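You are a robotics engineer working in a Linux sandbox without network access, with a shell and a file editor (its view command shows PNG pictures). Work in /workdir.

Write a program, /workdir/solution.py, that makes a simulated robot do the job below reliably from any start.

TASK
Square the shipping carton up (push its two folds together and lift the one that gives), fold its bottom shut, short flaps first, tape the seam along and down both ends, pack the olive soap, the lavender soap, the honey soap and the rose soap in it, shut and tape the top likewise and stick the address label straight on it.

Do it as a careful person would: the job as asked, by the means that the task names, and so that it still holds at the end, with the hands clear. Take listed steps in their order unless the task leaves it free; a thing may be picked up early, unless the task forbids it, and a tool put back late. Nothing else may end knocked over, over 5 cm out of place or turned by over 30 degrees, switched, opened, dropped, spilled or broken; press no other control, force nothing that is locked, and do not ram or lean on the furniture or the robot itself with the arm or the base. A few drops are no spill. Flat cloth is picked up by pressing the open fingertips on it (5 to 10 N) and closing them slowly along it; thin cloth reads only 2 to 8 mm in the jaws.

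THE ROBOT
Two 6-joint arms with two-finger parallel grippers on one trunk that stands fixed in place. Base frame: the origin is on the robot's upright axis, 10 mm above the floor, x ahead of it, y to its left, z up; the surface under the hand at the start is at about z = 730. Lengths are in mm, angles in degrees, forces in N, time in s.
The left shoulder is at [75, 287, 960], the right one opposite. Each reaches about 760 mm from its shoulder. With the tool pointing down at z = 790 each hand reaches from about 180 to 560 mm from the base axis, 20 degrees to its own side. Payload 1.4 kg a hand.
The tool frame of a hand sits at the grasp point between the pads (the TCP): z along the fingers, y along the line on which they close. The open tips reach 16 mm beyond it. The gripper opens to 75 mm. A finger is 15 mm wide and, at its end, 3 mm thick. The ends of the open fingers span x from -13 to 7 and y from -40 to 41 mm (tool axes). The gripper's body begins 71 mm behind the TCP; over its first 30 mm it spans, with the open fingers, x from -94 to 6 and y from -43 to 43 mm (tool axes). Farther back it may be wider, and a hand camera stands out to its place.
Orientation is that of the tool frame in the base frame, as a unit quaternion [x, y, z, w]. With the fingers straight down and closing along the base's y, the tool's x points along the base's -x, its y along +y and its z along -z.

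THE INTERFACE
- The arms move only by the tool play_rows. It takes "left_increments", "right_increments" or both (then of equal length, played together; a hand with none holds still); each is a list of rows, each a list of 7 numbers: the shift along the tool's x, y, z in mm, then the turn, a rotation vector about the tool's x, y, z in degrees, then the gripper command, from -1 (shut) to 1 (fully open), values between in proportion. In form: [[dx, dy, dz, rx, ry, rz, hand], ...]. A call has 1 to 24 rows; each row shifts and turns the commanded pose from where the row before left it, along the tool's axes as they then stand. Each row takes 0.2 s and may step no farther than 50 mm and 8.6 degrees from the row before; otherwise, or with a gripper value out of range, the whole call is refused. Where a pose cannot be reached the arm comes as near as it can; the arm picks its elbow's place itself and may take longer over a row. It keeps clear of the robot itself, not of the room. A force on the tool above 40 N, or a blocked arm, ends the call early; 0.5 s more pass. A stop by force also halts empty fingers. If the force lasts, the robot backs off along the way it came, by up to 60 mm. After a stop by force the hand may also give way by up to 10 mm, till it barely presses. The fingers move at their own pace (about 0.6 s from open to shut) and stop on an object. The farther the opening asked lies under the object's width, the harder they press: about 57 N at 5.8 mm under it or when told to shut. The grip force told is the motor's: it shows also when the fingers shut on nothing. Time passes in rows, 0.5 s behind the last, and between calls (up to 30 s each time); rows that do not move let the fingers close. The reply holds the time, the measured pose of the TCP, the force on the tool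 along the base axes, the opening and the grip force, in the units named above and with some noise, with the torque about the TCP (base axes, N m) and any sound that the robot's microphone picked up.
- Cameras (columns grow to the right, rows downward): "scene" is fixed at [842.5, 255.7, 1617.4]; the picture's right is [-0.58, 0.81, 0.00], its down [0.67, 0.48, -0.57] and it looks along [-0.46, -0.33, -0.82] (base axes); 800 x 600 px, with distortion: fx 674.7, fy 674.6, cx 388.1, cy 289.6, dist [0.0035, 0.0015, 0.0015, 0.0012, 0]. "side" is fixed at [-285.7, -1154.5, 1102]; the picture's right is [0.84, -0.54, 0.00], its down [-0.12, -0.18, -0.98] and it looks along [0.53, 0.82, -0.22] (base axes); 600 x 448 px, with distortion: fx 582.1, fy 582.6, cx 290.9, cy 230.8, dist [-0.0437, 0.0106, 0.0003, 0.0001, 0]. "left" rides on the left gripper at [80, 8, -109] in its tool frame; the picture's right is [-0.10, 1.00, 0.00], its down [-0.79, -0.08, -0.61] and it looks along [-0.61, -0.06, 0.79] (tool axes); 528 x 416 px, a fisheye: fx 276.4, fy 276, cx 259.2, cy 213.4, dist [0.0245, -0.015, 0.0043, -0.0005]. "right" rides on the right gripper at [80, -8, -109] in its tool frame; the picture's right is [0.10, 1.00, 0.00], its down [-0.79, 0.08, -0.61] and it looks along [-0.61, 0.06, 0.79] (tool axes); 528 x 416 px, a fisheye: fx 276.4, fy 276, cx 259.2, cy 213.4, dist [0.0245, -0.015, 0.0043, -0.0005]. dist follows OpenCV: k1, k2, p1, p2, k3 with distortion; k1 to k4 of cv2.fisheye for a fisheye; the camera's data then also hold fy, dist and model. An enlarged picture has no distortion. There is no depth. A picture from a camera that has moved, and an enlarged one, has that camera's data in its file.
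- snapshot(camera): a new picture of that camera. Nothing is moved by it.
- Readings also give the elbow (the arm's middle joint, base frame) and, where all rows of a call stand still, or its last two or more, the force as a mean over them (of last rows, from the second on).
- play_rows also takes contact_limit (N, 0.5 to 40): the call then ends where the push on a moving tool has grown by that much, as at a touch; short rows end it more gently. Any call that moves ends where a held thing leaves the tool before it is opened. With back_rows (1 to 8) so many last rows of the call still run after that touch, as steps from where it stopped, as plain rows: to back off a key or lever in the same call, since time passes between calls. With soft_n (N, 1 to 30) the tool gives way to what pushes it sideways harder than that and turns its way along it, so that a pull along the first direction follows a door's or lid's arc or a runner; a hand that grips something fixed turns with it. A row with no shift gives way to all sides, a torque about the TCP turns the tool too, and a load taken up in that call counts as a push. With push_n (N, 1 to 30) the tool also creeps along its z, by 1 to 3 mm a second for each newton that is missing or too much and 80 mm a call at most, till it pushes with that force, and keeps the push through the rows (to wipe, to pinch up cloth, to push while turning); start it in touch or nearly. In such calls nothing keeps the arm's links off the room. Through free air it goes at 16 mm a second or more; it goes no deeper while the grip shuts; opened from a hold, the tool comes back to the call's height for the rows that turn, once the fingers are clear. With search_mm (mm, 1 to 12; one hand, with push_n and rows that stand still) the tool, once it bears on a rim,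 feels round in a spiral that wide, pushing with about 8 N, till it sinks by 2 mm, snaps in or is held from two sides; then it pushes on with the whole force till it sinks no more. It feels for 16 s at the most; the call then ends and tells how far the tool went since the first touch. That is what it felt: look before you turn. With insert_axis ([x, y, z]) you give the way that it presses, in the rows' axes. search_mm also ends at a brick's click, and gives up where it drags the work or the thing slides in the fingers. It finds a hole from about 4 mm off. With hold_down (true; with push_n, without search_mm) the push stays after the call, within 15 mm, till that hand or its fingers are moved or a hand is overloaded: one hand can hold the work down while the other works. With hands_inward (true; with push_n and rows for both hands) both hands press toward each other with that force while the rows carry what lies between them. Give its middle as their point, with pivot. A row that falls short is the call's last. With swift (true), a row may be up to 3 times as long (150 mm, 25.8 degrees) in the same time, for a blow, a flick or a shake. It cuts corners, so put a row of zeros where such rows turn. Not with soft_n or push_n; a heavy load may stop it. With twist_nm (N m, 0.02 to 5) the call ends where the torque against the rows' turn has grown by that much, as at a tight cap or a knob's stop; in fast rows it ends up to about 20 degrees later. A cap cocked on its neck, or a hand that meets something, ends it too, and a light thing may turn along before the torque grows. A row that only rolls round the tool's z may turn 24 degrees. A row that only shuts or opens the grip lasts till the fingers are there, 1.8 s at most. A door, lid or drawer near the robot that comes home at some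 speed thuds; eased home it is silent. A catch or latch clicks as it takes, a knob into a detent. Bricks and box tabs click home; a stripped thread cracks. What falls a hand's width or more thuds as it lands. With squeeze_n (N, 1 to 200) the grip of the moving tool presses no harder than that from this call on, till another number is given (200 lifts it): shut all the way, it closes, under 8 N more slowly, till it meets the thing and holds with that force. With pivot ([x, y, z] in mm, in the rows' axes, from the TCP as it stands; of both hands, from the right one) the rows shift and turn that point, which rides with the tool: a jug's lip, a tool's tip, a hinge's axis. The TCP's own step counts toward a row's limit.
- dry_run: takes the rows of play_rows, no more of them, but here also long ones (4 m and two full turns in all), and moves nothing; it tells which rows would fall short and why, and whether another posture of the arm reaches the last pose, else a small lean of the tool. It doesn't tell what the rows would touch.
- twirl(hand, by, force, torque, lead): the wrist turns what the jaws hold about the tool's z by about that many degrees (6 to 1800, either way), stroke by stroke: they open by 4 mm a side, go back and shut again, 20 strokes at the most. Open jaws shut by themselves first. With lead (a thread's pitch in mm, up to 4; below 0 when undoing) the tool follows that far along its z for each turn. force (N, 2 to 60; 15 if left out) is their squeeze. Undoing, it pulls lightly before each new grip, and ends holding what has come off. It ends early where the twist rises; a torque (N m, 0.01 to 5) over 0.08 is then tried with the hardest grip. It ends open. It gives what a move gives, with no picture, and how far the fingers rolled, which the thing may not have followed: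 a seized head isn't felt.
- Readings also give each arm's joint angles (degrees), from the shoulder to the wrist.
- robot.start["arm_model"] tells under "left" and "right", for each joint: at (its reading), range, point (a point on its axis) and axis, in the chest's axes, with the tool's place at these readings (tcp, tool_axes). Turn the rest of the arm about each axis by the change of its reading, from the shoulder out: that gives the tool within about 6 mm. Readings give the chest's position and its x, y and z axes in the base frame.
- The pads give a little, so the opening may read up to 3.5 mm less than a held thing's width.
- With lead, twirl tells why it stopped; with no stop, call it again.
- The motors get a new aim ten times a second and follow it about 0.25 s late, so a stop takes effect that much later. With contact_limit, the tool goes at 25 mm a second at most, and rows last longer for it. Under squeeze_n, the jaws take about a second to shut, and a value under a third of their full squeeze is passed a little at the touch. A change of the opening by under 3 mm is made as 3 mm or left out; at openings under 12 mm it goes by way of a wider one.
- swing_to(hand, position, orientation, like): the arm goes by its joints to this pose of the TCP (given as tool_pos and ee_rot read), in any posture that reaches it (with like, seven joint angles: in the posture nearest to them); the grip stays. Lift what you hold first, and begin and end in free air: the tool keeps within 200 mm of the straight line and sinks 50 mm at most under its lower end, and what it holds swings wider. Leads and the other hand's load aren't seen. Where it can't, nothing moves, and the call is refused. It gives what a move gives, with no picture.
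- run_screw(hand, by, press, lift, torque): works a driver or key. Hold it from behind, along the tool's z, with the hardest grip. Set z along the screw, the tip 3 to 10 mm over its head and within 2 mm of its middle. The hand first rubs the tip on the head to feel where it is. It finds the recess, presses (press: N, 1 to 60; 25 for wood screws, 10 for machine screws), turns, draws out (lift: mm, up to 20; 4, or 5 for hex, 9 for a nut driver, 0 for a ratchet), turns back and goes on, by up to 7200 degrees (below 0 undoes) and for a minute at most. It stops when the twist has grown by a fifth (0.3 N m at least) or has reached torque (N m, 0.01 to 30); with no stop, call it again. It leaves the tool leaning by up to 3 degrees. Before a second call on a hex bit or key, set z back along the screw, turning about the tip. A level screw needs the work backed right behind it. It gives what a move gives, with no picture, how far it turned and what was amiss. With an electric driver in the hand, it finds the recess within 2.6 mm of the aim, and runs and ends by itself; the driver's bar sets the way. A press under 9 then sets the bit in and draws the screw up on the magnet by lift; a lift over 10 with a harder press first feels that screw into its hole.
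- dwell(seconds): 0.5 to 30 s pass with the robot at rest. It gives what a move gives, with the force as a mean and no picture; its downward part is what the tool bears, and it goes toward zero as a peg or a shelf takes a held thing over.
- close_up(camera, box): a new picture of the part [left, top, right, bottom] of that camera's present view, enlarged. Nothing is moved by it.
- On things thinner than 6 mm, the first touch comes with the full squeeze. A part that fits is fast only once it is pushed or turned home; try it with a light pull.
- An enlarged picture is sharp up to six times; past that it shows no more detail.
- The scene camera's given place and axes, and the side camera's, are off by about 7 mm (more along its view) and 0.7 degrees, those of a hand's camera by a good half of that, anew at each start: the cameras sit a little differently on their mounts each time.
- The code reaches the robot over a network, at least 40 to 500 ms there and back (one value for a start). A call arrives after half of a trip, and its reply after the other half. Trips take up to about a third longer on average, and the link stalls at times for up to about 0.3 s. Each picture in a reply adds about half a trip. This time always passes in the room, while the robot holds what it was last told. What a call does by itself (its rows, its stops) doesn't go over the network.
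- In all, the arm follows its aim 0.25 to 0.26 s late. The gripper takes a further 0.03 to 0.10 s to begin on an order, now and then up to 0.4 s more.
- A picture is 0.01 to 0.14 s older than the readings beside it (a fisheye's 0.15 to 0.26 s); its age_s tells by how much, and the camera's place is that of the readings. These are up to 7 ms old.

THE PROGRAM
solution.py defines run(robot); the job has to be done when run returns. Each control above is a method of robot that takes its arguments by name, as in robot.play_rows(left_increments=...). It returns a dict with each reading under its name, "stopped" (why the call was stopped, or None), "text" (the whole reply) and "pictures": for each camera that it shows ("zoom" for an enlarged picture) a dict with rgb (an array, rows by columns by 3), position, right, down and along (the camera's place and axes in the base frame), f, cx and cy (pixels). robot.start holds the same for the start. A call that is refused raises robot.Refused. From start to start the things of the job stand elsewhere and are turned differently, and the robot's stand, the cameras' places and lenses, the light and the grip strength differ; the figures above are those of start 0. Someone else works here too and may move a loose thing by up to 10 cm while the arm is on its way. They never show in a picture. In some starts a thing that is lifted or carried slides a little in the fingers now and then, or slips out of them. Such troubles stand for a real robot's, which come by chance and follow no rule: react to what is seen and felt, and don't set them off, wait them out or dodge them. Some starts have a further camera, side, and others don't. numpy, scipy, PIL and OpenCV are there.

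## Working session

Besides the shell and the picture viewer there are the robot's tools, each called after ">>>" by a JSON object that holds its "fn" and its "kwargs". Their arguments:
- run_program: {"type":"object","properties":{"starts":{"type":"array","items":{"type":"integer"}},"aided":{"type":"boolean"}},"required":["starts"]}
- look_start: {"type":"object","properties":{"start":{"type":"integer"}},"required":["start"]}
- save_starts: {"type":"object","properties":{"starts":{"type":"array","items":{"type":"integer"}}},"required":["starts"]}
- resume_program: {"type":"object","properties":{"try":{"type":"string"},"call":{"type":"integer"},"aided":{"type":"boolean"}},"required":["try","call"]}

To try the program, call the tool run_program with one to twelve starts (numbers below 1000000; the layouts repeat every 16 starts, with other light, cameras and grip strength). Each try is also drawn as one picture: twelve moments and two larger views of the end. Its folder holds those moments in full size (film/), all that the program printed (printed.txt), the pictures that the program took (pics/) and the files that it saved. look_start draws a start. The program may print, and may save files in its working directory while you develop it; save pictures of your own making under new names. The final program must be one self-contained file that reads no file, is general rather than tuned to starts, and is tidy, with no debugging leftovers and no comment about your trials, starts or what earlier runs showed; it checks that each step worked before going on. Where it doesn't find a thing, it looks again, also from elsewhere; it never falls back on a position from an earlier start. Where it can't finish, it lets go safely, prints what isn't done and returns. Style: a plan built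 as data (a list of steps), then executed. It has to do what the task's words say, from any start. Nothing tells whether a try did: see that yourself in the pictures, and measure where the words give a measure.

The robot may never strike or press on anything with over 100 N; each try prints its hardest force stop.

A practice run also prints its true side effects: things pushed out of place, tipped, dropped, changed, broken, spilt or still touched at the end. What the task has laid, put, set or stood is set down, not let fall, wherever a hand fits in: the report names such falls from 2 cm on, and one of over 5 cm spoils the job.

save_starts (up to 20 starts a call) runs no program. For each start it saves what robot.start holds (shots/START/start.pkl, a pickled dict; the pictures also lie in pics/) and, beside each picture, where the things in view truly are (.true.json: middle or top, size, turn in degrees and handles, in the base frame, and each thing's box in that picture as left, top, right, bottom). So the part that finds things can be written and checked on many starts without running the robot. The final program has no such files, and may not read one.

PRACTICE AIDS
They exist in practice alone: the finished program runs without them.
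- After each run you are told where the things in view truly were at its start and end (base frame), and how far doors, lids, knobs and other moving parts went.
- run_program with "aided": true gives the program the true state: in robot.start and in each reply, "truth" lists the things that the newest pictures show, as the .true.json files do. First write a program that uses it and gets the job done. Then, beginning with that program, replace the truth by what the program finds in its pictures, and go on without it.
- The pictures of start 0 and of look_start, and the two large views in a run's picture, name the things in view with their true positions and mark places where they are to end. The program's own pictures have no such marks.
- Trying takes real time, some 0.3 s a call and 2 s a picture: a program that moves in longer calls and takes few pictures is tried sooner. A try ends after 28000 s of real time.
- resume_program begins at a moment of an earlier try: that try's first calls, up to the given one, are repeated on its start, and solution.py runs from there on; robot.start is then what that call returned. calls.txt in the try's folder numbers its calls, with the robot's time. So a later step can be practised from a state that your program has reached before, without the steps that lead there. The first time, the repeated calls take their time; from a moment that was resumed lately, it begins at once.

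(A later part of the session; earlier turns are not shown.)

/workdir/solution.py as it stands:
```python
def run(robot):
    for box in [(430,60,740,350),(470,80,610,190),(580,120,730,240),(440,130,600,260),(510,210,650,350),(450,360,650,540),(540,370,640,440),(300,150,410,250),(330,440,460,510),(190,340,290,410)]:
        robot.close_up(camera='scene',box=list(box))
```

>>> {"fn": "run_program", "kwargs": {"starts": [1], "aided": true}}

```text
start 1: the program ran to its end; ended at 2 s after 10 calls; force stops 0; side effects: none; picture: runs/002_start1/film.png
truly, at the start (base frame, mm): shipping carton middle [369.0, -261.0, 739.0], turned -77.0 degrees; olive soap middle [380.0, -52.0, 754.0], turned -85.0 degrees; shipping carton inside top [331.0, -270.0, 816.0], turned -77.0 degrees; lavender soap middle [382.0, 39.0, 754.0], turned -7.0 degrees; honey soap middle [490.0, -16.0, 754.0], turned -8.0 degrees; rose soap middle [453.0, 138.0, 754.0], turned -119.0 degrees; address label middle [627.0, -72.0, 812.0], turned -121.0 degrees; shipping carton left wall middle [361.0, -227.0, 746.0], turned to 2.0 degrees (shut 90.0, open 0.0); shipping carton left bottom flap middle [283.0, -245.0, 746.0], turned to 0.0 degrees (shut 90.0, open 0.0); shipping carton front bottom flap middle [288.0, -280.0, 739.0], turned to 0.0 degrees (shut 90.0, open 0.0); shipping carton left top flap middle [439.0, -208.0, 746.0], turned to 0.0 degrees (shut 90.0, open 0.0); shipping carton front top flap middle [451.0, -242.0, 739.0], turned to 0.0 degrees (shut 90.0, open 0.0); shipping carton back wall middle [404.0, -407.0, 748.0], turned to 178.0 degrees (shut 90.0, open 0.0); shipping carton back bottom flap middle [322.0, -426.0, 748.0], turned to 0.0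 degrees (shut 90.0, open 0.0); shipping carton back top flap middle [485.0, -387.0, 748.0], turned to 0.0 degrees (shut 90.0, open 0.0); shipping carton right wall middle [412.0, -441.0, 742.0], turned to 2.0 degrees (shut 90.0, open 0.0)
truly, at the end (base frame, mm): shipping carton middle [369.0, -261.0, 739.0], turned -77.0 degrees; olive soap middle [380.0, -52.0, 754.0], turned -85.0 degrees; shipping carton inside top [331.0, -270.0, 816.0], turned -77.0 degrees; lavender soap middle [382.0, 39.0, 754.0], turned -7.0 degrees; honey soap middle [490.0, -16.0, 754.0], turned -8.0 degrees; rose soap middle [453.0, 138.0, 754.0], turned -119.0 degrees; address label middle [627.0, -72.0, 812.0], turned -121.0 degrees; shipping carton left wall middle [361.0, -227.0, 746.0], turned to 2.0 degrees (shut 90.0, open 0.0); shipping carton left bottom flap middle [283.0, -245.0, 746.0], turned to 0.0 degrees (shut 90.0, open 0.0); shipping carton front bottom flap middle [288.0, -280.0, 739.0], turned to 0.0 degrees (shut 90.0, open 0.0); shipping carton left top flap middle [439.0, -208.0, 746.0], turned to 0.0 degrees (shut 90.0, open 0.0); shipping carton front top flap middle [451.0, -242.0, 739.0], turned to 0.0 degrees (shut 90.0, open 0.0); shipping carton back wall middle [404.0, -407.0, 748.0], turned to 178.0 degrees (shut 90.0, open 0.0); shipping carton back bottom flap middle [322.0, -426.0, 748.0], turned to 0.0 degrees (shut 90.0, open 0.0); shipping carton back top flap middle [485.0, -387.0, 748.0], turned to 0.0 degrees (shut 90.0, open 0.0); shipping carton right wall middle [412.0, -441.0, 742.0], turned to 2.0 degrees (shut 90.0, open 0.0)
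truly, parts that move: shipping carton left wall turns from 90 (shut) to 0 (open) degrees: 2 at the start, 2 to 2 on the way, 2 at the end; shipping carton left bottom flap turns from 90 (shut) to 0 (open) degrees: 0 at the start, 0 to 0 on the way, 0 at the end; shipping carton front bottom flap turns from 90 (shut) to 0 (open) degrees: 0 at the start, 0 to 0 on the way, 0 at the end; shipping carton left top flap turns from 90 (shut) to 0 (open) degrees: 0 at the start, 0 to 0 on the way, 0 at the end; shipping carton front top flap turns from 90 (shut) to 0 (open) degrees: 0 at the start, 0 to 0 on the way, 0 at the end; shipping carton back wall turns from 90 (shut) to 0 (open) degrees: 178 at the start, 178 to 178 on the way, 178 at the end; shipping carton back bottom flap turns from 90 (shut) to 0 (open) degrees: 0 at the start, 0 to 0 on the way, 0 at the end; shipping carton back top flap turns from 90 (shut) to 0 (open) degrees: 0 at the start, 0 to 0 on the way, 0 at the end
```

```bash
cd /workdir; ls -R runs | head -50; cat runs/002_start1/calls.txt; cat runs/002_start1/pics/001_zoom.json; python3 -c "
from PIL import Image
import glob
for f in sorted(glob.glob('runs/002_start1/pics/*.png')): print(f, Image.open(f).size)"
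```

```text
runs:
002_start1

runs/002_start1:
calls.txt
film
film.png
pics
printed.txt
solution.py

runs/002_start1/film:
00_0s.png
01_0s.png
02_0s.png
03_0s.png
04_0s.png
05_0s.png
06_2s.png
07_2s.png
08_2s.png
09_2s.png
10_2s.png
11_2s.png

runs/002_start1/pics:
000_left.json
000_left.png
000_right.json
000_right.png
000_scene.json
000_scene.png
000_side.json
000_side.png
001_zoom.json
001_zoom.png
002_zoom.json
002_zoom.png
003_zoom.json
003_zoom.png
004_zoom.json
004_zoom.png
005_zoom.json
005_zoom.png
006_zoom.json
006_zoom.png
007_zoom.json
007_zoom.png
008_zoom.json
008_zoom.png
1 0.1 s close_up
2 0.3 s close_up
3 0.5 s close_up
4 0.7 s close_up
5 0.9 s close_up
6 1.1 s close_up
7 1.2 s close_up
8 1.4 s close_up
9 1.6 s close_up
10 1.8 s close_up
{"position": [88.4, -757.0, 1557.2], "right": [0.7114, -0.7028, 0.0], "down": [-0.5363, -0.543, -0.6462], "along": [0.4541, 0.4597, -0.7632], "f": 1243.9, "cx": -7.0, "cy": 476.5, "age_s": 0.102}runs/002_start1/pics/000_left.png (528, 416)
runs/002_start1/pics/000_right.png (528, 416)
runs/002_start1/pics/000_scene.png (800, 600)
runs/002_start1/pics/000_side.png (600, 448)
runs/002_start1/pics/001_zoom.png (800, 602)
runs/002_start1/pics/002_zoom.png (800, 602)
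runs/002_start1/pics/003_zoom.png (800, 602)
runs/002_start1/pics/004_zoom.png (800, 602)
runs/002_start1/pics/005_zoom.png (800, 602)
runs/002_start1/pics/006_zoom.png (800, 602)
runs/002_start1/pics/007_zoom.png (800, 602)
runs/002_start1/pics/008_zoom.png (800, 602)
runs/002_start1/pics/009_zoom.png (800, 602)
runs/002_start1/pics/010_zoom.png (800, 602)
```

View /workdir/runs/002_start1/pics/001_zoom.png

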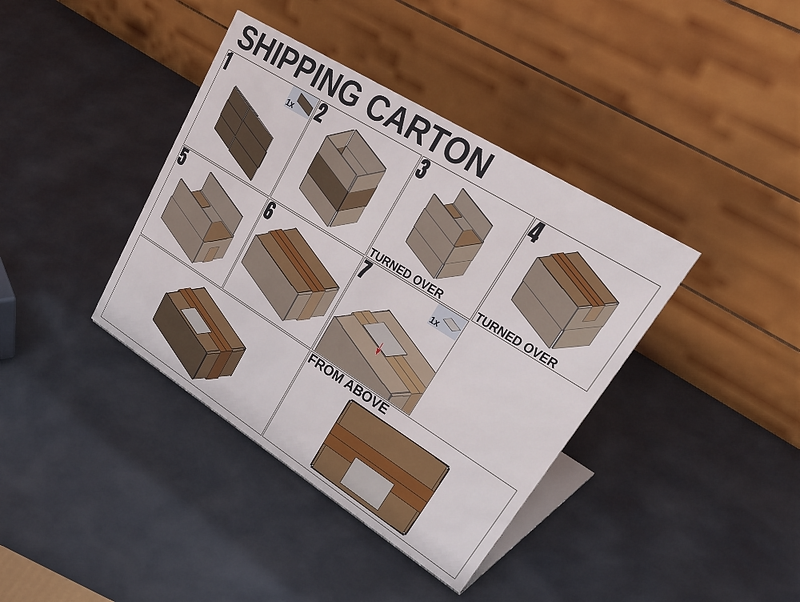

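```bash
cd /workdir; cat > dev/mont.py <<'E'
import sys
from PIL import Image, ImageDraw
def mont(out, files, cols=2, w=800):
    ims=[Image.open(f).convert('RGB') for f in files]
    h=int(w*max(i.size[1]/i.size[0] for i in ims))
    rows=(len(ims)+cols-1)//cols
    W=Image.new('RGB',(w*cols,h*rows))
    for i,im in enumerate(ims):
        im=im.resize((w,int(w*im.size[1]/im.size[0])),Image.LANCZOS)
        ImageDraw.Draw(im).text((3,3),files[i].split('/')[-1],fill=(255,255,0))
        W.paste(im,((i%cols)*w,(i//cols)*h))
    W.save(out)
if __name__=='__main__':
    mont(sys.argv[1],sys.argv[4:],int(sys.argv[2]),int(sys.argv[3]))
E
P=runs/002_start1/pics; python3 dev/mont.py dev/m.png 2 800 $P/002_zoom.png $P/003_zoom.png $P/004_zoom.png $P/005_zoom.png;  python3 dev/mont.py dev/m2.png 2 800 $P/006_zoom.png $P/007_zoom.png $P/008_zoom.png $P/009_zoom.png
```

```text
(no output)
```

View /workdir/dev/m.png

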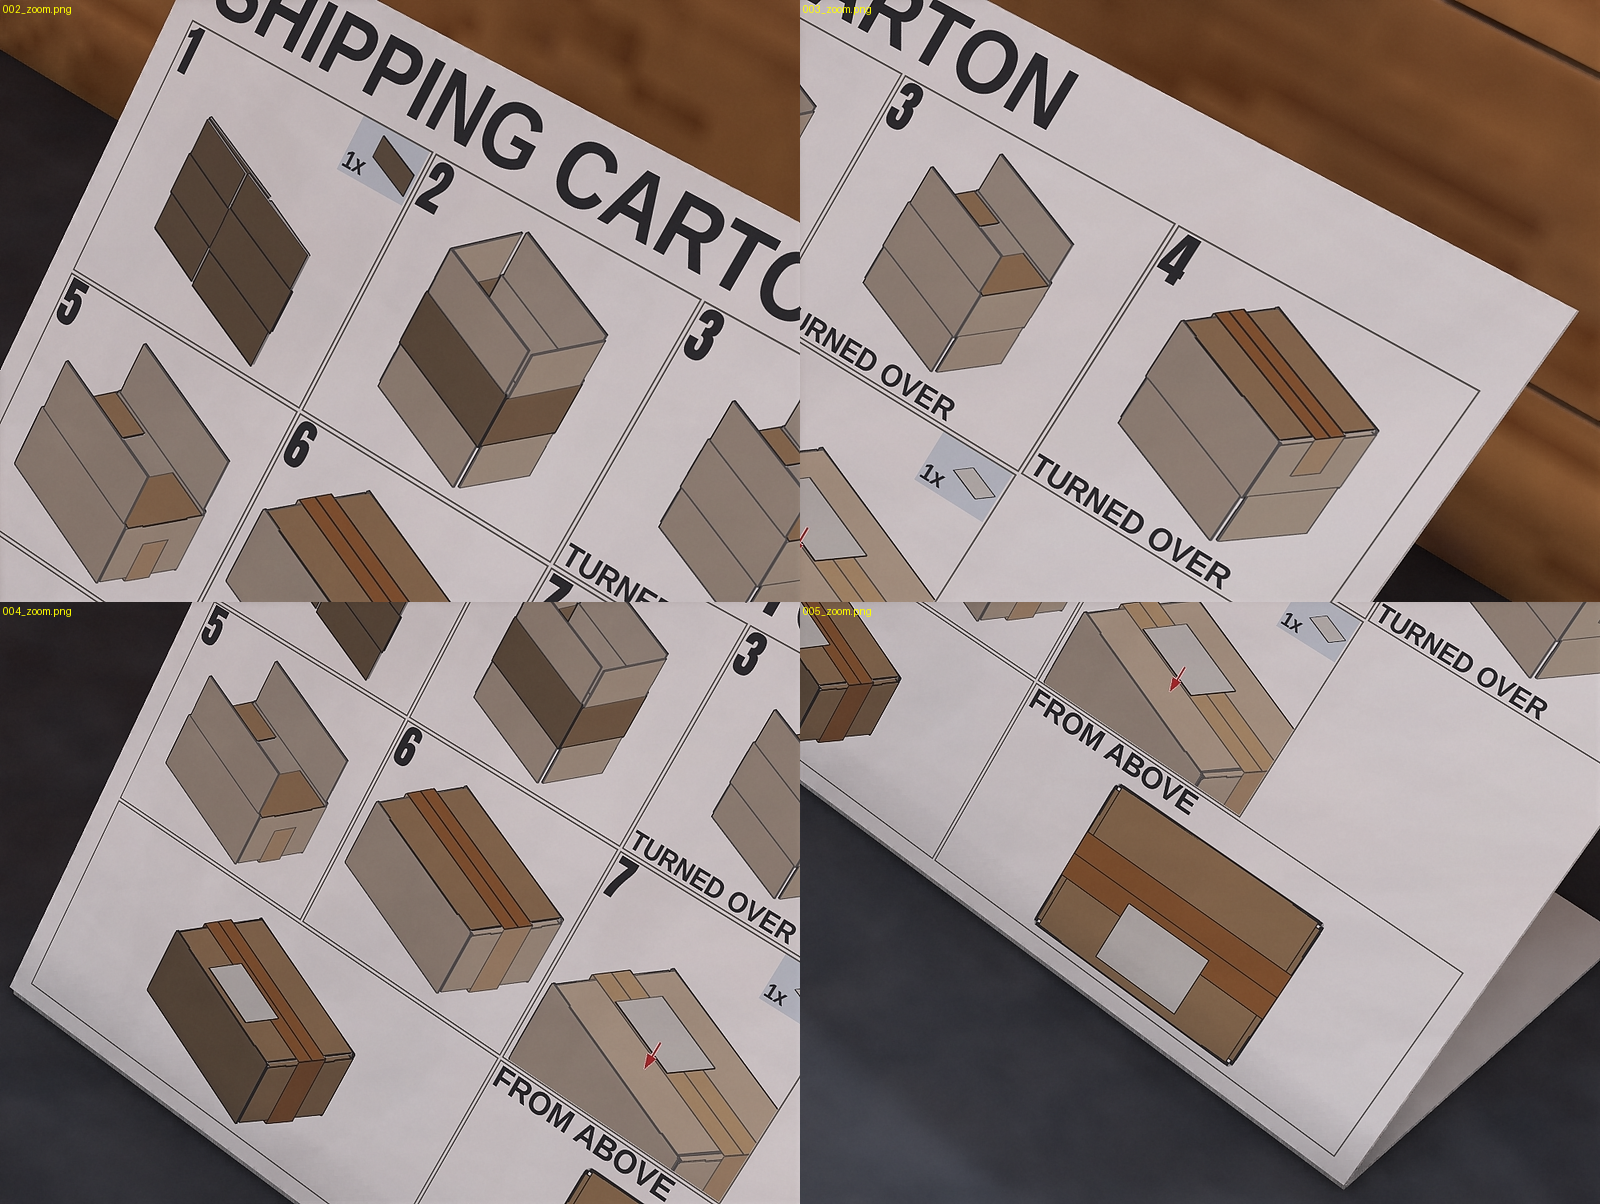

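View /workdir/dev/m2.png

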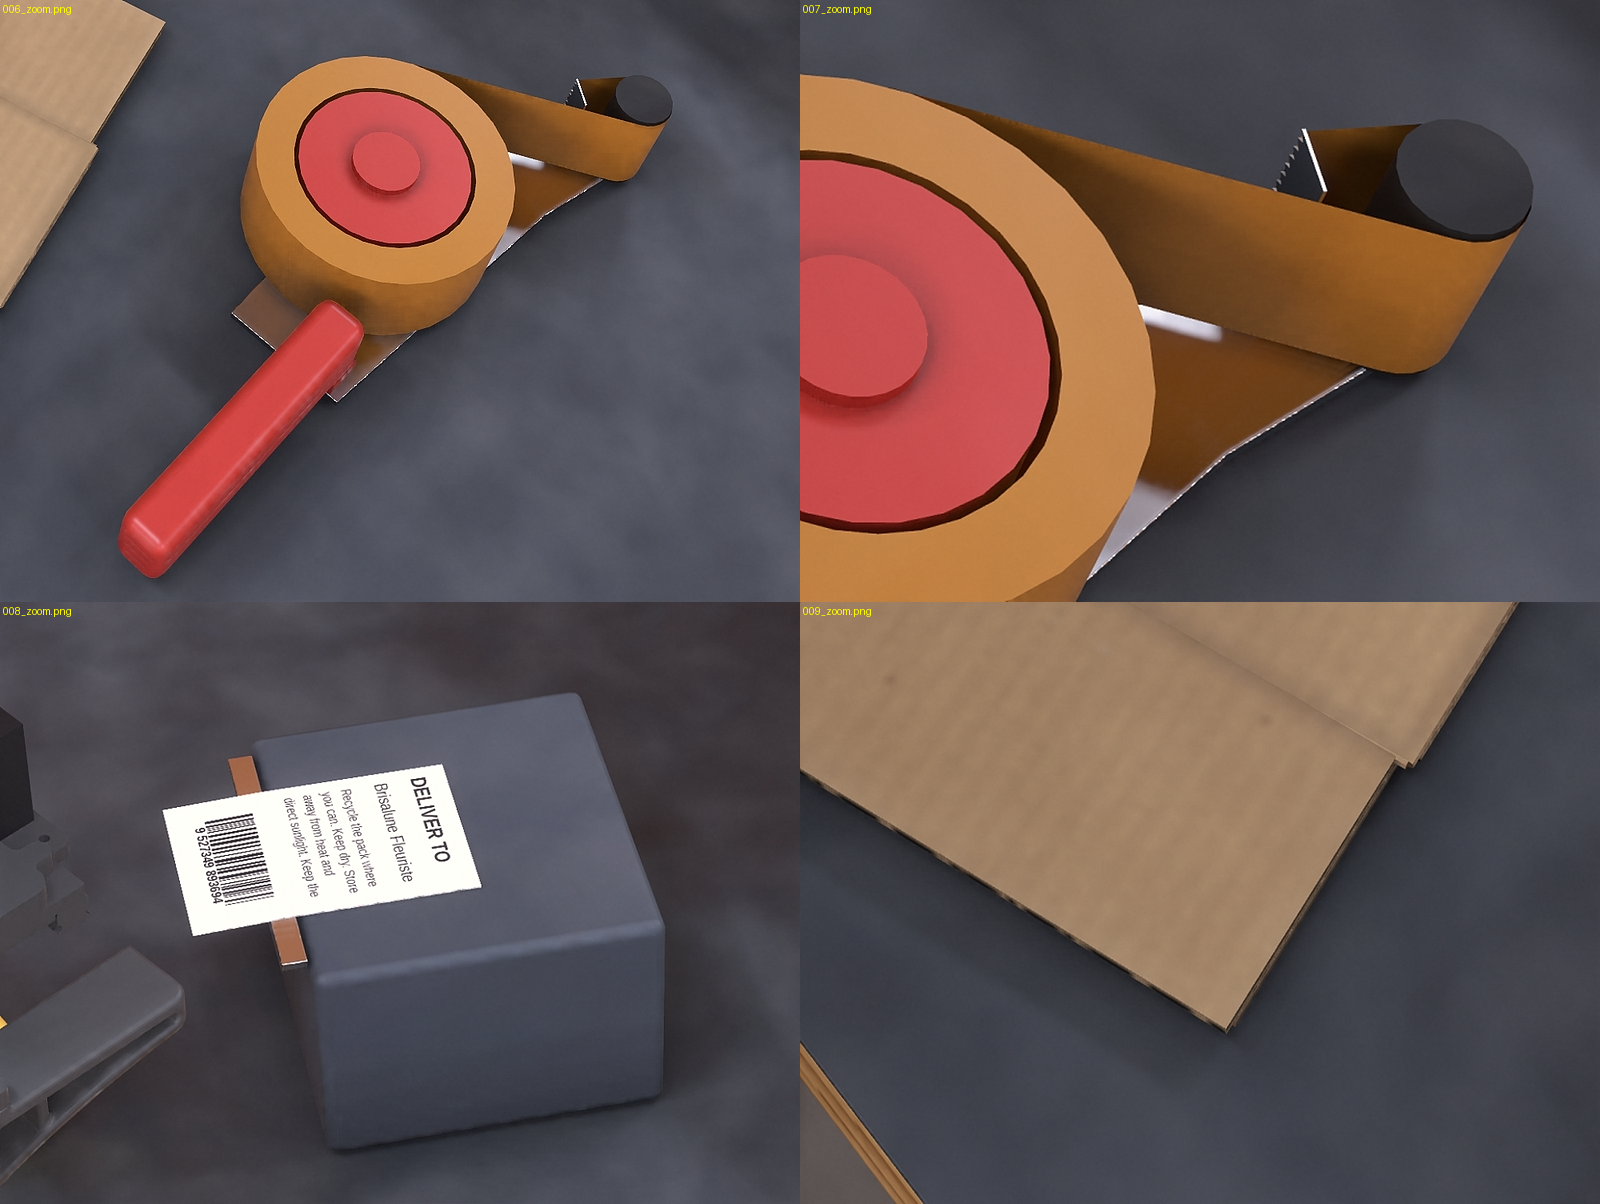

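```bash
cd /workdir
python3 -c "
import pickle,numpy as np
from scipy.spatial.transform import Rotation as Ro
np.set_printoptions(precision=2,suppress=True)
for i in [0,1,5]:
  d=pickle.load(open(f'shots/{i}/start.pkl','rb'))
  for s in ['left','right']:
    m=d['arm_model'][s]
    q0=np.array([0,0,0,90,0,90,0.])
    T=np.eye(4); out=[]
    for k in range(7):
        a=np.array(m['axis'][k]);p=np.array(m['point'][k])
        out.append((T[:3,:3]@p+T[:3,3],T[:3,:3]@a))
        if k==2: continue
        R=Ro.from_rotvec(a/np.linalg.norm(a)*np.radians(q0[k]-m['at'][k])).as_matrix()
        M=np.eye(4);M[:3,:3]=R;M[:3,3]=p-R@p
        T=T@M
    print(s)
    for o in out: print('  ',o[0],o[1])
    print(T[:3,:3]@m['tcp']+T[:3,3]); print((T[:3,:3]@np.array(m['tool_axes']).T).T); print(Ro.from_quat(d[s+'_ee_rot']).as_matrix().round(4).tolist(), m['tool_axes'])
"; python3 -c "
import cv2,scipy,numpy;print(cv2.__version__,scipy.__version__,numpy.__version__)
import matplotlib"
```

```text
left
   [ 60.  300.  -40.9] [ 0.  0. -1.]
   [ 79.99 299.93   0.  ] [0. 1. 0.]
   [ 79.99 299.93   0.  ] [0. 0. 0.]
   [ 80.07 299.96 263.98] [0. 1. 0.]
   [325.03 299.98 323.98] [0. 1. 0.]
   [398.99 299.93 363.46] [ 0. -0.  1.]
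   [434.33 299.98 323.94] [-1.  0. -0.]
[565.26 299.91 280.01]
[[-0. -0. -1.]
 [ 0.  1. -0.]
 [ 1. -0.  0.]]
[[-1.0, 0.006, -0.004], [0.006, 1.0, -0.008], [0.004, -0.008, -1.0]] [[-1.0, 0.0063, 0.0028], [0.0063, 0.9999, -0.0094], [-0.0028, -0.0094, -1.0]]
right
   [  60.  -300.   -40.9] [0. 0. 1.]
   [  79.99 -299.93    0.  ] [0. 1. 0.]
   [  79.99 -299.93    0.  ] [0. 0. 0.]
   [  79.95 -299.94  263.97] [ 0.  1. -0.]
   [ 324.97 -299.98  323.99] [ 0.  1. -0.]
   [ 398.94 -300.01  363.49] [-0.  0. -1.]
   [ 434.27 -300.01  324.02] [ 1. -0. -0.]
[ 565.3  -300.07  280.01]
[[-0.  0. -1.]
 [ 0.  1.  0.]
 [ 1. -0. -0.]]
[[-1.0, -0.004, 0.002], [-0.004, 1.0, 0.008], [-0.002, 0.008, -1.0]] [[-1.0, -0.0042, -0.0016], [-0.0042, 1.0, 0.0087], [0.0016, 0.0087, -1.0]]
left
   [ 60.  300.  -40.9] [ 0.  0. -1.]
   [ 79.94 299.98   0.  ] [0. 1. 0.]
   [ 79.94 299.98   0.  ] [0. 0. 0.]
   [ 80.05 300.02 264.  ] [ 0.  1. -0.]
   [325.06 300.   323.99] [ 0.  1. -0.]
   [399.08 299.94 363.46] [ 0. -0.  1.]
   [434.36 299.98 323.88] [-1.  0.  0.]
[565.37 299.9  279.91]
[[-0.  0. -1.]
 [ 0.  1.  0.]
 [ 1. -0. -0.]]
[[-1.0, 0.006, -0.0], [0.006, 1.0, -0.008], [-0.0, -0.008, -1.0]] [[-1.0, 0.0052, 0.0003], [0.0052, 1.0, -0.0081], [-0.0003, -0.0081, -1.0]]
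right
   [  60.  -300.   -40.9] [0. 0. 1.]
   [  79.94 -300.     -0.  ] [0. 1. 0.]
   [  79.94 -300.     -0.  ] [0. 0. 0.]
   [  80.02 -300.01  264.03] [ 0.  1. -0.]
   [ 324.98 -299.95  324.04] [0. 1. 0.]
   [ 399.02 -300.01  363.55] [ 0. -0. -1.]
   [ 434.28 -299.96  324.03] [ 1. -0.  0.]
[ 565.31 -300.03  280.11]
[[ 0. -0. -1.]
 [-0.  1. -0.]
 [ 1. -0.  0.]]
[[-1.0, -0.006, 0.002], [-0.006, 1.0, 0.008], [-0.002, 0.008, -1.0]] [[-1.0, -0.0058, -0.0018], [-0.0058, 1.0, 0.007], [0.0017, 0.007, -1.0]]
left
   [ 60.  300.  -40.9] [ 0.  0. -1.]
   [ 80.01 299.99   0.  ] [0. 1. 0.]
   [ 80.01 299.99   0.  ] [0. 0. 0.]
   [ 80.   299.99 264.  ] [ 0.  1. -0.]
   [324.95 299.97 323.99] [ 0.  1. -0.]
   [398.96 299.95 363.53] [-0.  0.  1.]
   [434.25 299.93 324.04] [-1.  0. -0.]
[565.25 299.97 280.13]
[[ 0.  0. -1.]
 [ 0.  1.  0.]
 [ 1. -0.  0.]]
[[-1.0, 0.006, -0.004], [0.006, 1.0, -0.008], [0.004, -0.008, -1.0]] [[-1.0, 0.0054, 0.0043], [0.0053, 1.0, -0.0083], [-0.0044, -0.0083, -1.0]]
right
   [  60.  -300.   -40.9] [0. 0. 1.]
   [  80.04 -299.97    0.  ] [-0.  1.  0.]
   [  80.04 -299.97    0.  ] [0. 0. 0.]
   [  79.97 -299.95  264.01] [-0.  1.  0.]
   [ 325.05 -299.97  324.02] [-0.  1. -0.]
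   [ 399.12 -299.98  363.46] [-0. -0. -1.]
   [ 434.35 -300.02  323.93] [ 1. -0. -0.]
[ 565.39 -299.98  279.94]
[[-0.  0. -1.]
 [ 0.  1.  0.]
 [ 1. -0. -0.]]
[[-1.0, -0.006, 0.002], [-0.006, 1.0, 0.004], [-0.002, 0.004, -1.0]] [[-1.0, -0.0044, -0.0014], [-0.0044, 1.0, 0.0042], [0.0014, 0.0042, -1.0]]
4.12.0 1.16.1 2.3.5Traceback (most recent call last):
  File "<string>", line 3, in <module>
    import matplotlib
ModuleNotFoundError: No module named 'matplotlib'
```

```bash
cd /workdir; mkdir -p src; cat > src/a_kin.py <<'E'
import math
import numpy as np
import cv2
from scipy.spatial.transform import Rotation
from scipy.optimize import least_squares

X, Y, Z = np.eye(3)
SIDES = ("left", "right")


def vec(*a):
    return np.array(a, float)


def unit(v):
    v = np.asarray(v, float)
    return v / np.linalg.norm(v)


def rotv(v):
    """Rotation matrix of a rotation vector in degrees."""
    return cv2.Rodrigues(np.radians(np.asarray(v, float)))[0]


def logr(R):
    return Rotation.from_matrix(R).as_rotvec(degrees=True)


def pose(p=(0, 0, 0), R=None):
    T = np.eye(4)
    T[:3, 3] = p
    if R is not None:
        T[:3, :3] = R
    return T


def shift(x=0.0, y=0.0, z=0.0):
    return pose((x, y, z))


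def turn(axis, angle, about=(0, 0, 0)):
    R = rotv(np.asarray(axis, float) * angle)
    return pose(about - R @ np.asarray(about, float), R)


def inv(T):
    return pose(-T[:3, :3].T @ T[:3, 3], T[:3, :3].T)


def apply(T, p):
    return np.asarray(p, float) @ T[:3, :3].T + T[:3, 3]


def axes(z, y):
    """Tool axes with the fingers along z that close as nearly as can be along y."""
    z = unit(z)
    x = unit(np.cross(y, z))
    return np.column_stack([x, np.cross(z, x), z])


def blend(A, B, s):
    R = A[:3, :3] @ rotv(s * logr(A[:3, :3].T @ B[:3, :3]))
    return pose(A[:3, 3] + s * (B[:3, 3] - A[:3, 3]), R)


def apart(A, B):
    """Distance and angle between two poses."""
    return np.linalg.norm(A[:3, 3] - B[:3, 3]), np.linalg.norm(logr(A[:3, :3].T @ B[:3, :3]))


def wrap(a, period=360.0):
    return (a + period / 2) % period - period / 2


def heading(v):
    return math.degrees(math.atan2(v[1], v[0]))


def level(angle):
    return vec(math.cos(math.radians(angle)), math.sin(math.radians(angle)), 0)


def down(yaw=0.0):
    return axes(-Z, level(yaw + 90))


ARM_BASE = {"left": vec(60, 300, 960), "right": vec(60, -300, 960)}
JOINT_AXES = np.array([Z, Y, Y, Y, Z, X])
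LINKS = np.array([[20, 0, 0], [0, 0, 264], [-60, 0, 245], [0, 0, 74], [0, 0, 0], [44, 0, 166.3]], float)
JOINT_AXES = np.array([Z, Y, Y, Y, -X, Z])
JOINT_LOW = vec(-148, -88, 2, -88, -88, -118)
JOINT_HIGH = vec(148, 118, 175, 88, 88, 118)


def joints_read(side, reading):
    q = reading[side + "_joint angles"]
    s = 1 if side == "right" else -1
    return vec(s * q[0], q[1], q[3], q[4], s * (90 - q[5]), s * q[6])


def joints_told(side, q):
    s = 1 if side == "right" else -1
    return [float(v) for v in (s * q[0], q[1], 0, q[2], q[3], 90 - s * q[4], s * q[5])]


def chain(side, q):
    """Frames at the six joints (after their turn) and at the tool."""
    T = pose(ARM_BASE[side])
    frames = []
    for axis, angle, link in zip(JOINT_AXES, q, LINKS):
        T = T @ pose(R=rotv(axis * angle))
        frames.append(T)
        T = T @ pose(link)
    return frames + [T]


def forward(side, q):
    return chain(side, q)[-1]


def inverse(side, T):
    """Joint angles for a tool pose, and how far they stay inside their ranges (negative: out of reach)."""
    R = T[:3, :3]
    w = T[:3, 3] - R @ LINKS[5] - ARM_BASE[side]
    q1 = heading(w)
    Rp = rotv(-q1 * Z) @ R
    z = Rp[:, 2]
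    q5 = math.degrees(math.asin(np.clip(z[1], -1, 1)))
    pitch = math.atan2(z[0], z[2])
    if pitch < -0.5:
        pitch += 2 * math.pi
    r = math.hypot(w[0], w[1]) - 20 - 74 * math.sin(pitch)
    h = w[2] - 74 * math.cos(pitch)
    d, a, b = math.hypot(r, h), 264.0, math.hypot(245, 60)
    bend = math.acos(np.clip((d * d - a * a - b * b) / (2 * a * b), -1, 1))
    q2 = math.degrees(math.atan2(r, h) - math.atan2(b * math.sin(bend), a + b * math.cos(bend)))
    q3 = math.degrees(bend + math.atan2(60, 245))
    q4 = math.degrees(pitch) - q2 - q3
    rest = (rotv(math.degrees(pitch) * Y) @ rotv(-q5 * X)).T @ Rp
    q = vec(q1, q2, q3, q4, q5, heading(rest[:, 0]))
    margin = min((q - JOINT_LOW).min(), (JOINT_HIGH - q).min(), a + b - d - 8)
    return q, margin
E
cat > dev/t.py <<'E'
import sys; sys.path.insert(0,'/workdir/src')
from a_kin import *
import pickle
np.set_printoptions(precision=2,suppress=True)
for i in [0,3,6]:
    d=pickle.load(open(f'/workdir/shots/{i}/start.pkl','rb'))
    for s in SIDES:
        q=joints_read(s,d);T=forward(s,q)
        M=pose(d[s+'_tool_pos'],Rotation.from_quat(d[s+'_ee_rot']).as_matrix())
        print(q,apart(T,M),inverse(s,M))
rng=np.random.default_rng(0)
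for i in range(5):
    q=rng.uniform([-60,0,60,-60,-80,-110],[60,60,140,60,80,110]);print(q-inverse('left',forward('left',q))[0])
E
python3 dev/t.py
cat > dev/exp1.py <<'E'

def run(robot):
    import time
    np.set_printoptions(precision=1,suppress=True,linewidth=200)
    def show(tag,r):
        print(tag,r['time_s'],r['stopped'],r['right_tool_pos'],r['right_ee_rot'],r['right_wrist_force'],r['right_joint angles'],r['right_gripper_width'],list(r['pictures'].keys()), round(time.time()-t0,1))
    t0=time.time()
    print([k for k in dir(robot) if not k.startswith('_')])
    show('start',robot.start)
    r=robot.play_rows(right_increments=[[0,0,0,0,0,0,1]]*2); show('zero',r); print(r['text']); print(r.keys())
    r=robot.play_rows(right_increments=[[0,0,0,0,0,0,1]]*2); show('zero',r)
    for k in range(3):
        r=robot.play_rows(right_increments=[[0,0,10,0,0,0,1]]*3); show('down30',r)
    r=robot.play_rows(right_increments=[[0,0,0,0,0,0,1]]*5); show('zero',r)
    r=robot.dwell(seconds=2); show('dwell',r)
    for k in range(4):
        r=robot.play_rows(right_increments=[[0,0,-2,0,0,0,1]]); show('up2',r)
    for k in range(3):
        r=robot.play_rows(right_increments=[[-10,0,0,0,0,0,1]]*5); show('fwd50',r)
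    for k in range(4):
        r=robot.play_rows(right_increments=[[2,0,0,0,0,0,1]]); show('back2',r)
    for k in range(2):
        r=robot.play_rows(right_increments=[[0,-10,0,0,0,0,1]]*5); show('right50',r)
    for k in range(5):
        r=robot.play_rows(right_increments=[[0,2,0,0,0,0,1]]); show('left2',r)
    r=robot.play_rows(right_increments=[[20,0,0,0,0,0,-1]]*5); show('back100',r)
    r=robot.play_rows(right_increments=[[0,0,10,0,0,0,-1]]*15,contact_limit=5); show('touch',r); print(r['text'])
    r=robot.dwell(seconds=1); show('dwell',r)
    for k in range(6):
        r=robot.play_rows(right_increments=[[0,0,3,0,0,0,-1]]); show('press3',r)
    for k in range(8):
        r=robot.play_rows(right_increments=[[0,0,-4,0,0,0,-1]]); show('lift4',r)
    r=robot.play_rows(right_increments=[[0,0,-20,0,0,0,-1]]*5); show('lift100',r)
    print(robot.dry_run(right_increments=[[0,0,-300,0,0,0,-1]])['text'])
    r=robot.snapshot(camera='right'); print(r.keys()); print(r['text']); print(time.time()-t0)
    r=robot.close_up(camera='right',box=[160,110,360,310]); print(r.keys()); print(r['text']); print({k:v for k,v in r['pictures']['zoom'].items() if k!='rgb'}); print(time.time()-t0)
    r=robot.close_up(camera='right',box=[0,0,528,416]); print(r['text']); print({k:v for k,v in r['pictures']['zoom'].items() if k!='rgb'})
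    r=robot.close_up(camera='scene',box=[0,0,800,600]); print(r['text']); print({k:v for k,v in r['pictures']['zoom'].items() if k!='rgb'})
    print(r.get('truth'))
E
cat src/a_kin.py dev/exp1.py > solution.py
```

```text
[-40.8  10.3  87.1  82.4  -0.5 -40.4] (np.float64(0.44510051463437966), np.float64(0.09487701938374543)) (array([-40.79,  10.46,  86.92,  82.49,  -0.5 , -40.44]), np.float64(5.510230162891901))
[18.8 17.4 92.2 70.2  0.4 18.5] (np.float64(0.21690663315186984), np.float64(0.0903418932530396)) (array([18.8 , 17.38, 92.19, 70.17,  0.4 , 18.57]), np.float64(17.831643551695393))
[-44.5  17.9  86.5  75.3   0.3 -44.3] (np.float64(0.2361591539496544), np.float64(0.14859693786538603)) (array([-44.55,  17.92,  86.49,  75.26,   0.32, -44.21]), np.float64(12.735877342554119))
[13.2  9.9 84.5 85.4  0.2 12.9] (np.float64(0.37512998059654656), np.float64(0.11783994129678042)) (array([13.1 ,  9.86, 84.6 , 85.35,  0.31, 12.76]), np.float64(2.6451692098335258))
[ 30.    5.6 106.   68.7   0.5  29.8] (np.float64(0.2514458400840213), np.float64(0.08074552951479068)) (array([ 30.  ,   5.58, 106.04,  68.66,   0.43,  29.77]), np.float64(19.34035924721138))
[30.6 15.2 93.6 70.9 -0.2 30.4] (np.float64(0.2579940180103538), np.float64(0.03934734550640066)) (array([30.61, 15.21, 93.64, 70.85, -0.17, 30.38]), np.float64(17.149468080018977))
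[ 0. -0.  0. -0. -0. -0.]
[ 0. -0. -0.  0.  0.  0.]
[ 0.  0. -0.  0.  0.  0.]
[ 0.  0. -0.  0.  0.  0.]
[ 0. -0.  0.  0.  0.  0.]
```

>>> {"fn": "run_program", "kwargs": {"starts": [1], "aided": true}}

```text
start 1: the program ran to its end; ended at 52 s after 48 calls; force stops 0; side effects: none; picture: runs/003_start1/film.png
truly, at the start (base frame, mm): shipping carton middle [369.0, -261.0, 739.0], turned -77.0 degrees; olive soap middle [380.0, -52.0, 754.0], turned -85.0 degrees; shipping carton inside top [331.0, -270.0, 816.0], turned -77.0 degrees; lavender soap middle [382.0, 39.0, 754.0], turned -7.0 degrees; honey soap middle [490.0, -16.0, 754.0], turned -8.0 degrees; rose soap middle [453.0, 138.0, 754.0], turned -119.0 degrees; address label middle [627.0, -72.0, 812.0], turned -121.0 degrees; shipping carton left wall middle [361.0, -227.0, 746.0], turned to 2.0 degrees (shut 90.0, open 0.0); shipping carton left bottom flap middle [283.0, -245.0, 746.0], turned to 0.0 degrees (shut 90.0, open 0.0); shipping carton front bottom flap middle [288.0, -280.0, 739.0], turned to 0.0 degrees (shut 90.0, open 0.0); shipping carton left top flap middle [439.0, -208.0, 746.0], turned to 0.0 degrees (shut 90.0, open 0.0); shipping carton front top flap middle [451.0, -242.0, 739.0], turned to 0.0 degrees (shut 90.0, open 0.0); shipping carton back wall middle [404.0, -407.0, 748.0], turned to 178.0 degrees (shut 90.0, open 0.0); shipping carton back bottom flap middle [322.0, -426.0, 748.0], turned to 0.0 degrees (shut 90.0, open 0.0); shipping carton back top flap middle [485.0, -387.0, 748.0], turned to 0.0 degrees (shut 90.0, open 0.0); shipping carton right wall middle [412.0, -441.0, 742.0], turned to 2.0 degrees (shut 90.0, open 0.0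)
truly, at the end (base frame, mm): shipping carton middle [369.0, -261.0, 739.0], turned -77.0 degrees; olive soap middle [380.0, -52.0, 754.0], turned -85.0 degrees; shipping carton inside top [331.0, -270.0, 816.0], turned -77.0 degrees; lavender soap middle [382.0, 39.0, 754.0], turned -7.0 degrees; honey soap middle [490.0, -16.0, 754.0], turned -8.0 degrees; rose soap middle [453.0, 138.0, 754.0], turned -119.0 degrees; address label middle [627.0, -72.0, 812.0], turned -121.0 degrees; shipping carton left wall middle [361.0, -227.0, 746.0], turned to 2.0 degrees (shut 90.0, open 0.0); shipping carton front bottom flap middle [288.0, -280.0, 739.0], turned to 0.0 degrees (shut 90.0, open 0.0); shipping carton front top flap middle [451.0, -242.0, 739.0], turned to 0.0 degrees (shut 90.0, open 0.0); shipping carton left bottom flap middle [283.0, -245.0, 746.0], turned to 0.0 degrees (shut 90.0, open 0.0); shipping carton back wall middle [404.0, -407.0, 748.0], turned to 178.0 degrees (shut 90.0, open 0.0); shipping carton left top flap middle [439.0, -208.0, 746.0], turned to 0.0 degrees (shut 90.0, open 0.0); shipping carton back bottom flap middle [322.0, -426.0, 748.0], turned to 0.0 degrees (shut 90.0, open 0.0); shipping carton back top flap middle [485.0, -387.0, 748.0], turned to 0.0 degrees (shut 90.0, open 0.0); shipping carton right wall middle [412.0, -441.0, 742.0], turned to 2.0 degrees (shut 90.0, open 0.0)
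truly, parts that move: shipping carton left wall turns from 90 (shut) to 0 (open) degrees: 2 at the start, 2 to 2 on the way, 2 at the end; shipping carton left bottom flap turns from 90 (shut) to 0 (open) degrees: 0 at the start, 0 to 0 on the way, 0 at the end; shipping carton front bottom flap turns from 90 (shut) to 0 (open) degrees: 0 at the start, 0 to 0 on the way, 0 at the end; shipping carton left top flap turns from 90 (shut) to 0 (open) degrees: 0 at the start, 0 to 0 on the way, 0 at the end; shipping carton front top flap turns from 90 (shut) to 0 (open) degrees: 0 at the start, 0 to 0 on the way, 0 at the end; shipping carton back wall turns from 90 (shut) to 0 (open) degrees: 178 at the start, 178 to 178 on the way, 178 at the end; shipping carton back bottom flap turns from 90 (shut) to 0 (open) degrees: 0 at the start, 0 to 0 on the way, 0 at the end; shipping carton back top flap turns from 90 (shut) to 0 (open) degrees: 0 at the start, 0 to 0 on the way, 0 at the end
2.0, 39.0, 754.0], 'size': [88.0, 53.0, 33.0], 'yaw': -7.0, 'tilt': 0, 'foot_top_z': [737.0, 770.0]}, {'name': 'honey soap', 'centre': [490.0, -16.0, 754.0], 'size': [88.0, 53.0, 33.0], 'yaw': -8.0, 'tilt': 0, 'foot_top_z': [737.0, 770.0]}, {'name': 'rose soap', 'centre': [453.0, 138.0, 754.0], 'size': [88.0, 53.0, 33.0], 'yaw': -119.0, 'tilt': 0, 'foot_top_z': [737.0, 770.0]}, {'name': 'address label', 'centre': [627.0, -72.0, 812.0], 'size': [60.0, 90.0, 0.0], 'yaw': -121.0, 'tilt': 0, 'foot_top_z': [812.0, 813.0]}, {'name': 'shipping carton left wall', 'centre': [361.0, -227.0, 746.0], 'moves': 'turns', 'axis': [-0.97, -0.23, 0.0], 'pivot': [378.0, -300.0, 747.0], 'now': 2.0, 'shut_open': [90.0, 0.0]}, {'name': 'shipping carton front bottom flap', 'centre': [288.0, -280.0, 739.0], 'handles':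 [[250.0, -253.0, 739.0]], 'moves': 'turns', 'axis': [-0.23, 0.97, 0.0], 'pivot': [325.0, -272.0, 739.0], 'now': 0.0, 'shut_open': [90.0, 0.0]}, {'name': 'shipping carton front top flap', 'centre': [451.0, -242.0, 739.0], 'handles': [[480.0, -235.0, 739.0]], 'moves': 'turns', 'axis': [0.23, -0.97, 0.0], 'pivot': [413.0, -250.0, 739.0], 'now': 0.0, 'shut_open': [90.0, 0.0]}, {'name': 'shipping carton left bottom flap', 'centre': [283.0, -245.0, 746.0], 'handles': [[260.0, -276.0, 747.0]], 'moves': 'turns', 'axis': [0.23, -0.97, 0.03], 'pivot': [320.0, -237.0, 746.0], 'now': 0.0, 'shut_open': [90.0, 0.0]}, {'name': 'shipping carton back wall', 'centre': [404.0, -407.0, 748.0], 'moves': 'turns', 'axis': [-0.97, -0.23, 0.0], 'pivot': [429.0, -514.0, 746.0], 'now': 178.0, 'shut_open': [90.0, 0.0]}, {'name': 'shipping carton left top flap', 'centre': [439.0, -208.0, 746.0], 'handles': [[468.0, -201.0, 746.0]], 'moves': 'turns', 'axis': [-0.23, 0.97, -0.03], 'pivot': [402.0, -217.0, 746.0], 'now': 0.0, 'shut_open': [90.0, 0.0]}, {'name': 'shipping carton back bottom flap', 'centre': [322.0, -426.0, 748.0], 'handles': [[302.0, -468.0, 748.0]], 'moves': 'turns', 'axis': [0.23, -0.97, 0.0], 'pivot': [359.0, -417.0, 748.0], 'now': 0.0, 'shut_open': [90.0, 0.0]}, {'name': 'shipping carton back top flap', 'centre': [485.0, -387.0, 748.0], 'handles': [[514.0, -381.0, 748.0]], 'moves': 'turns', 'axis': [-0.23, 0.97, 0.0], 'pivot': [448.0, -396.0, 748.0], 'now': 0.0, 'shut_open': [90.0, 0.0]}, {'name': 'shipping carton right wall', 'centre': [412.0, -441.0, 742.0], 'moves': 'turns', 'axis': [-0.97, -0.23, 0.0], 'pivot': [395.0, -368.0, 741.0], 'now': 2.0, 'shut_open': [90.0, 0.0]}]
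```

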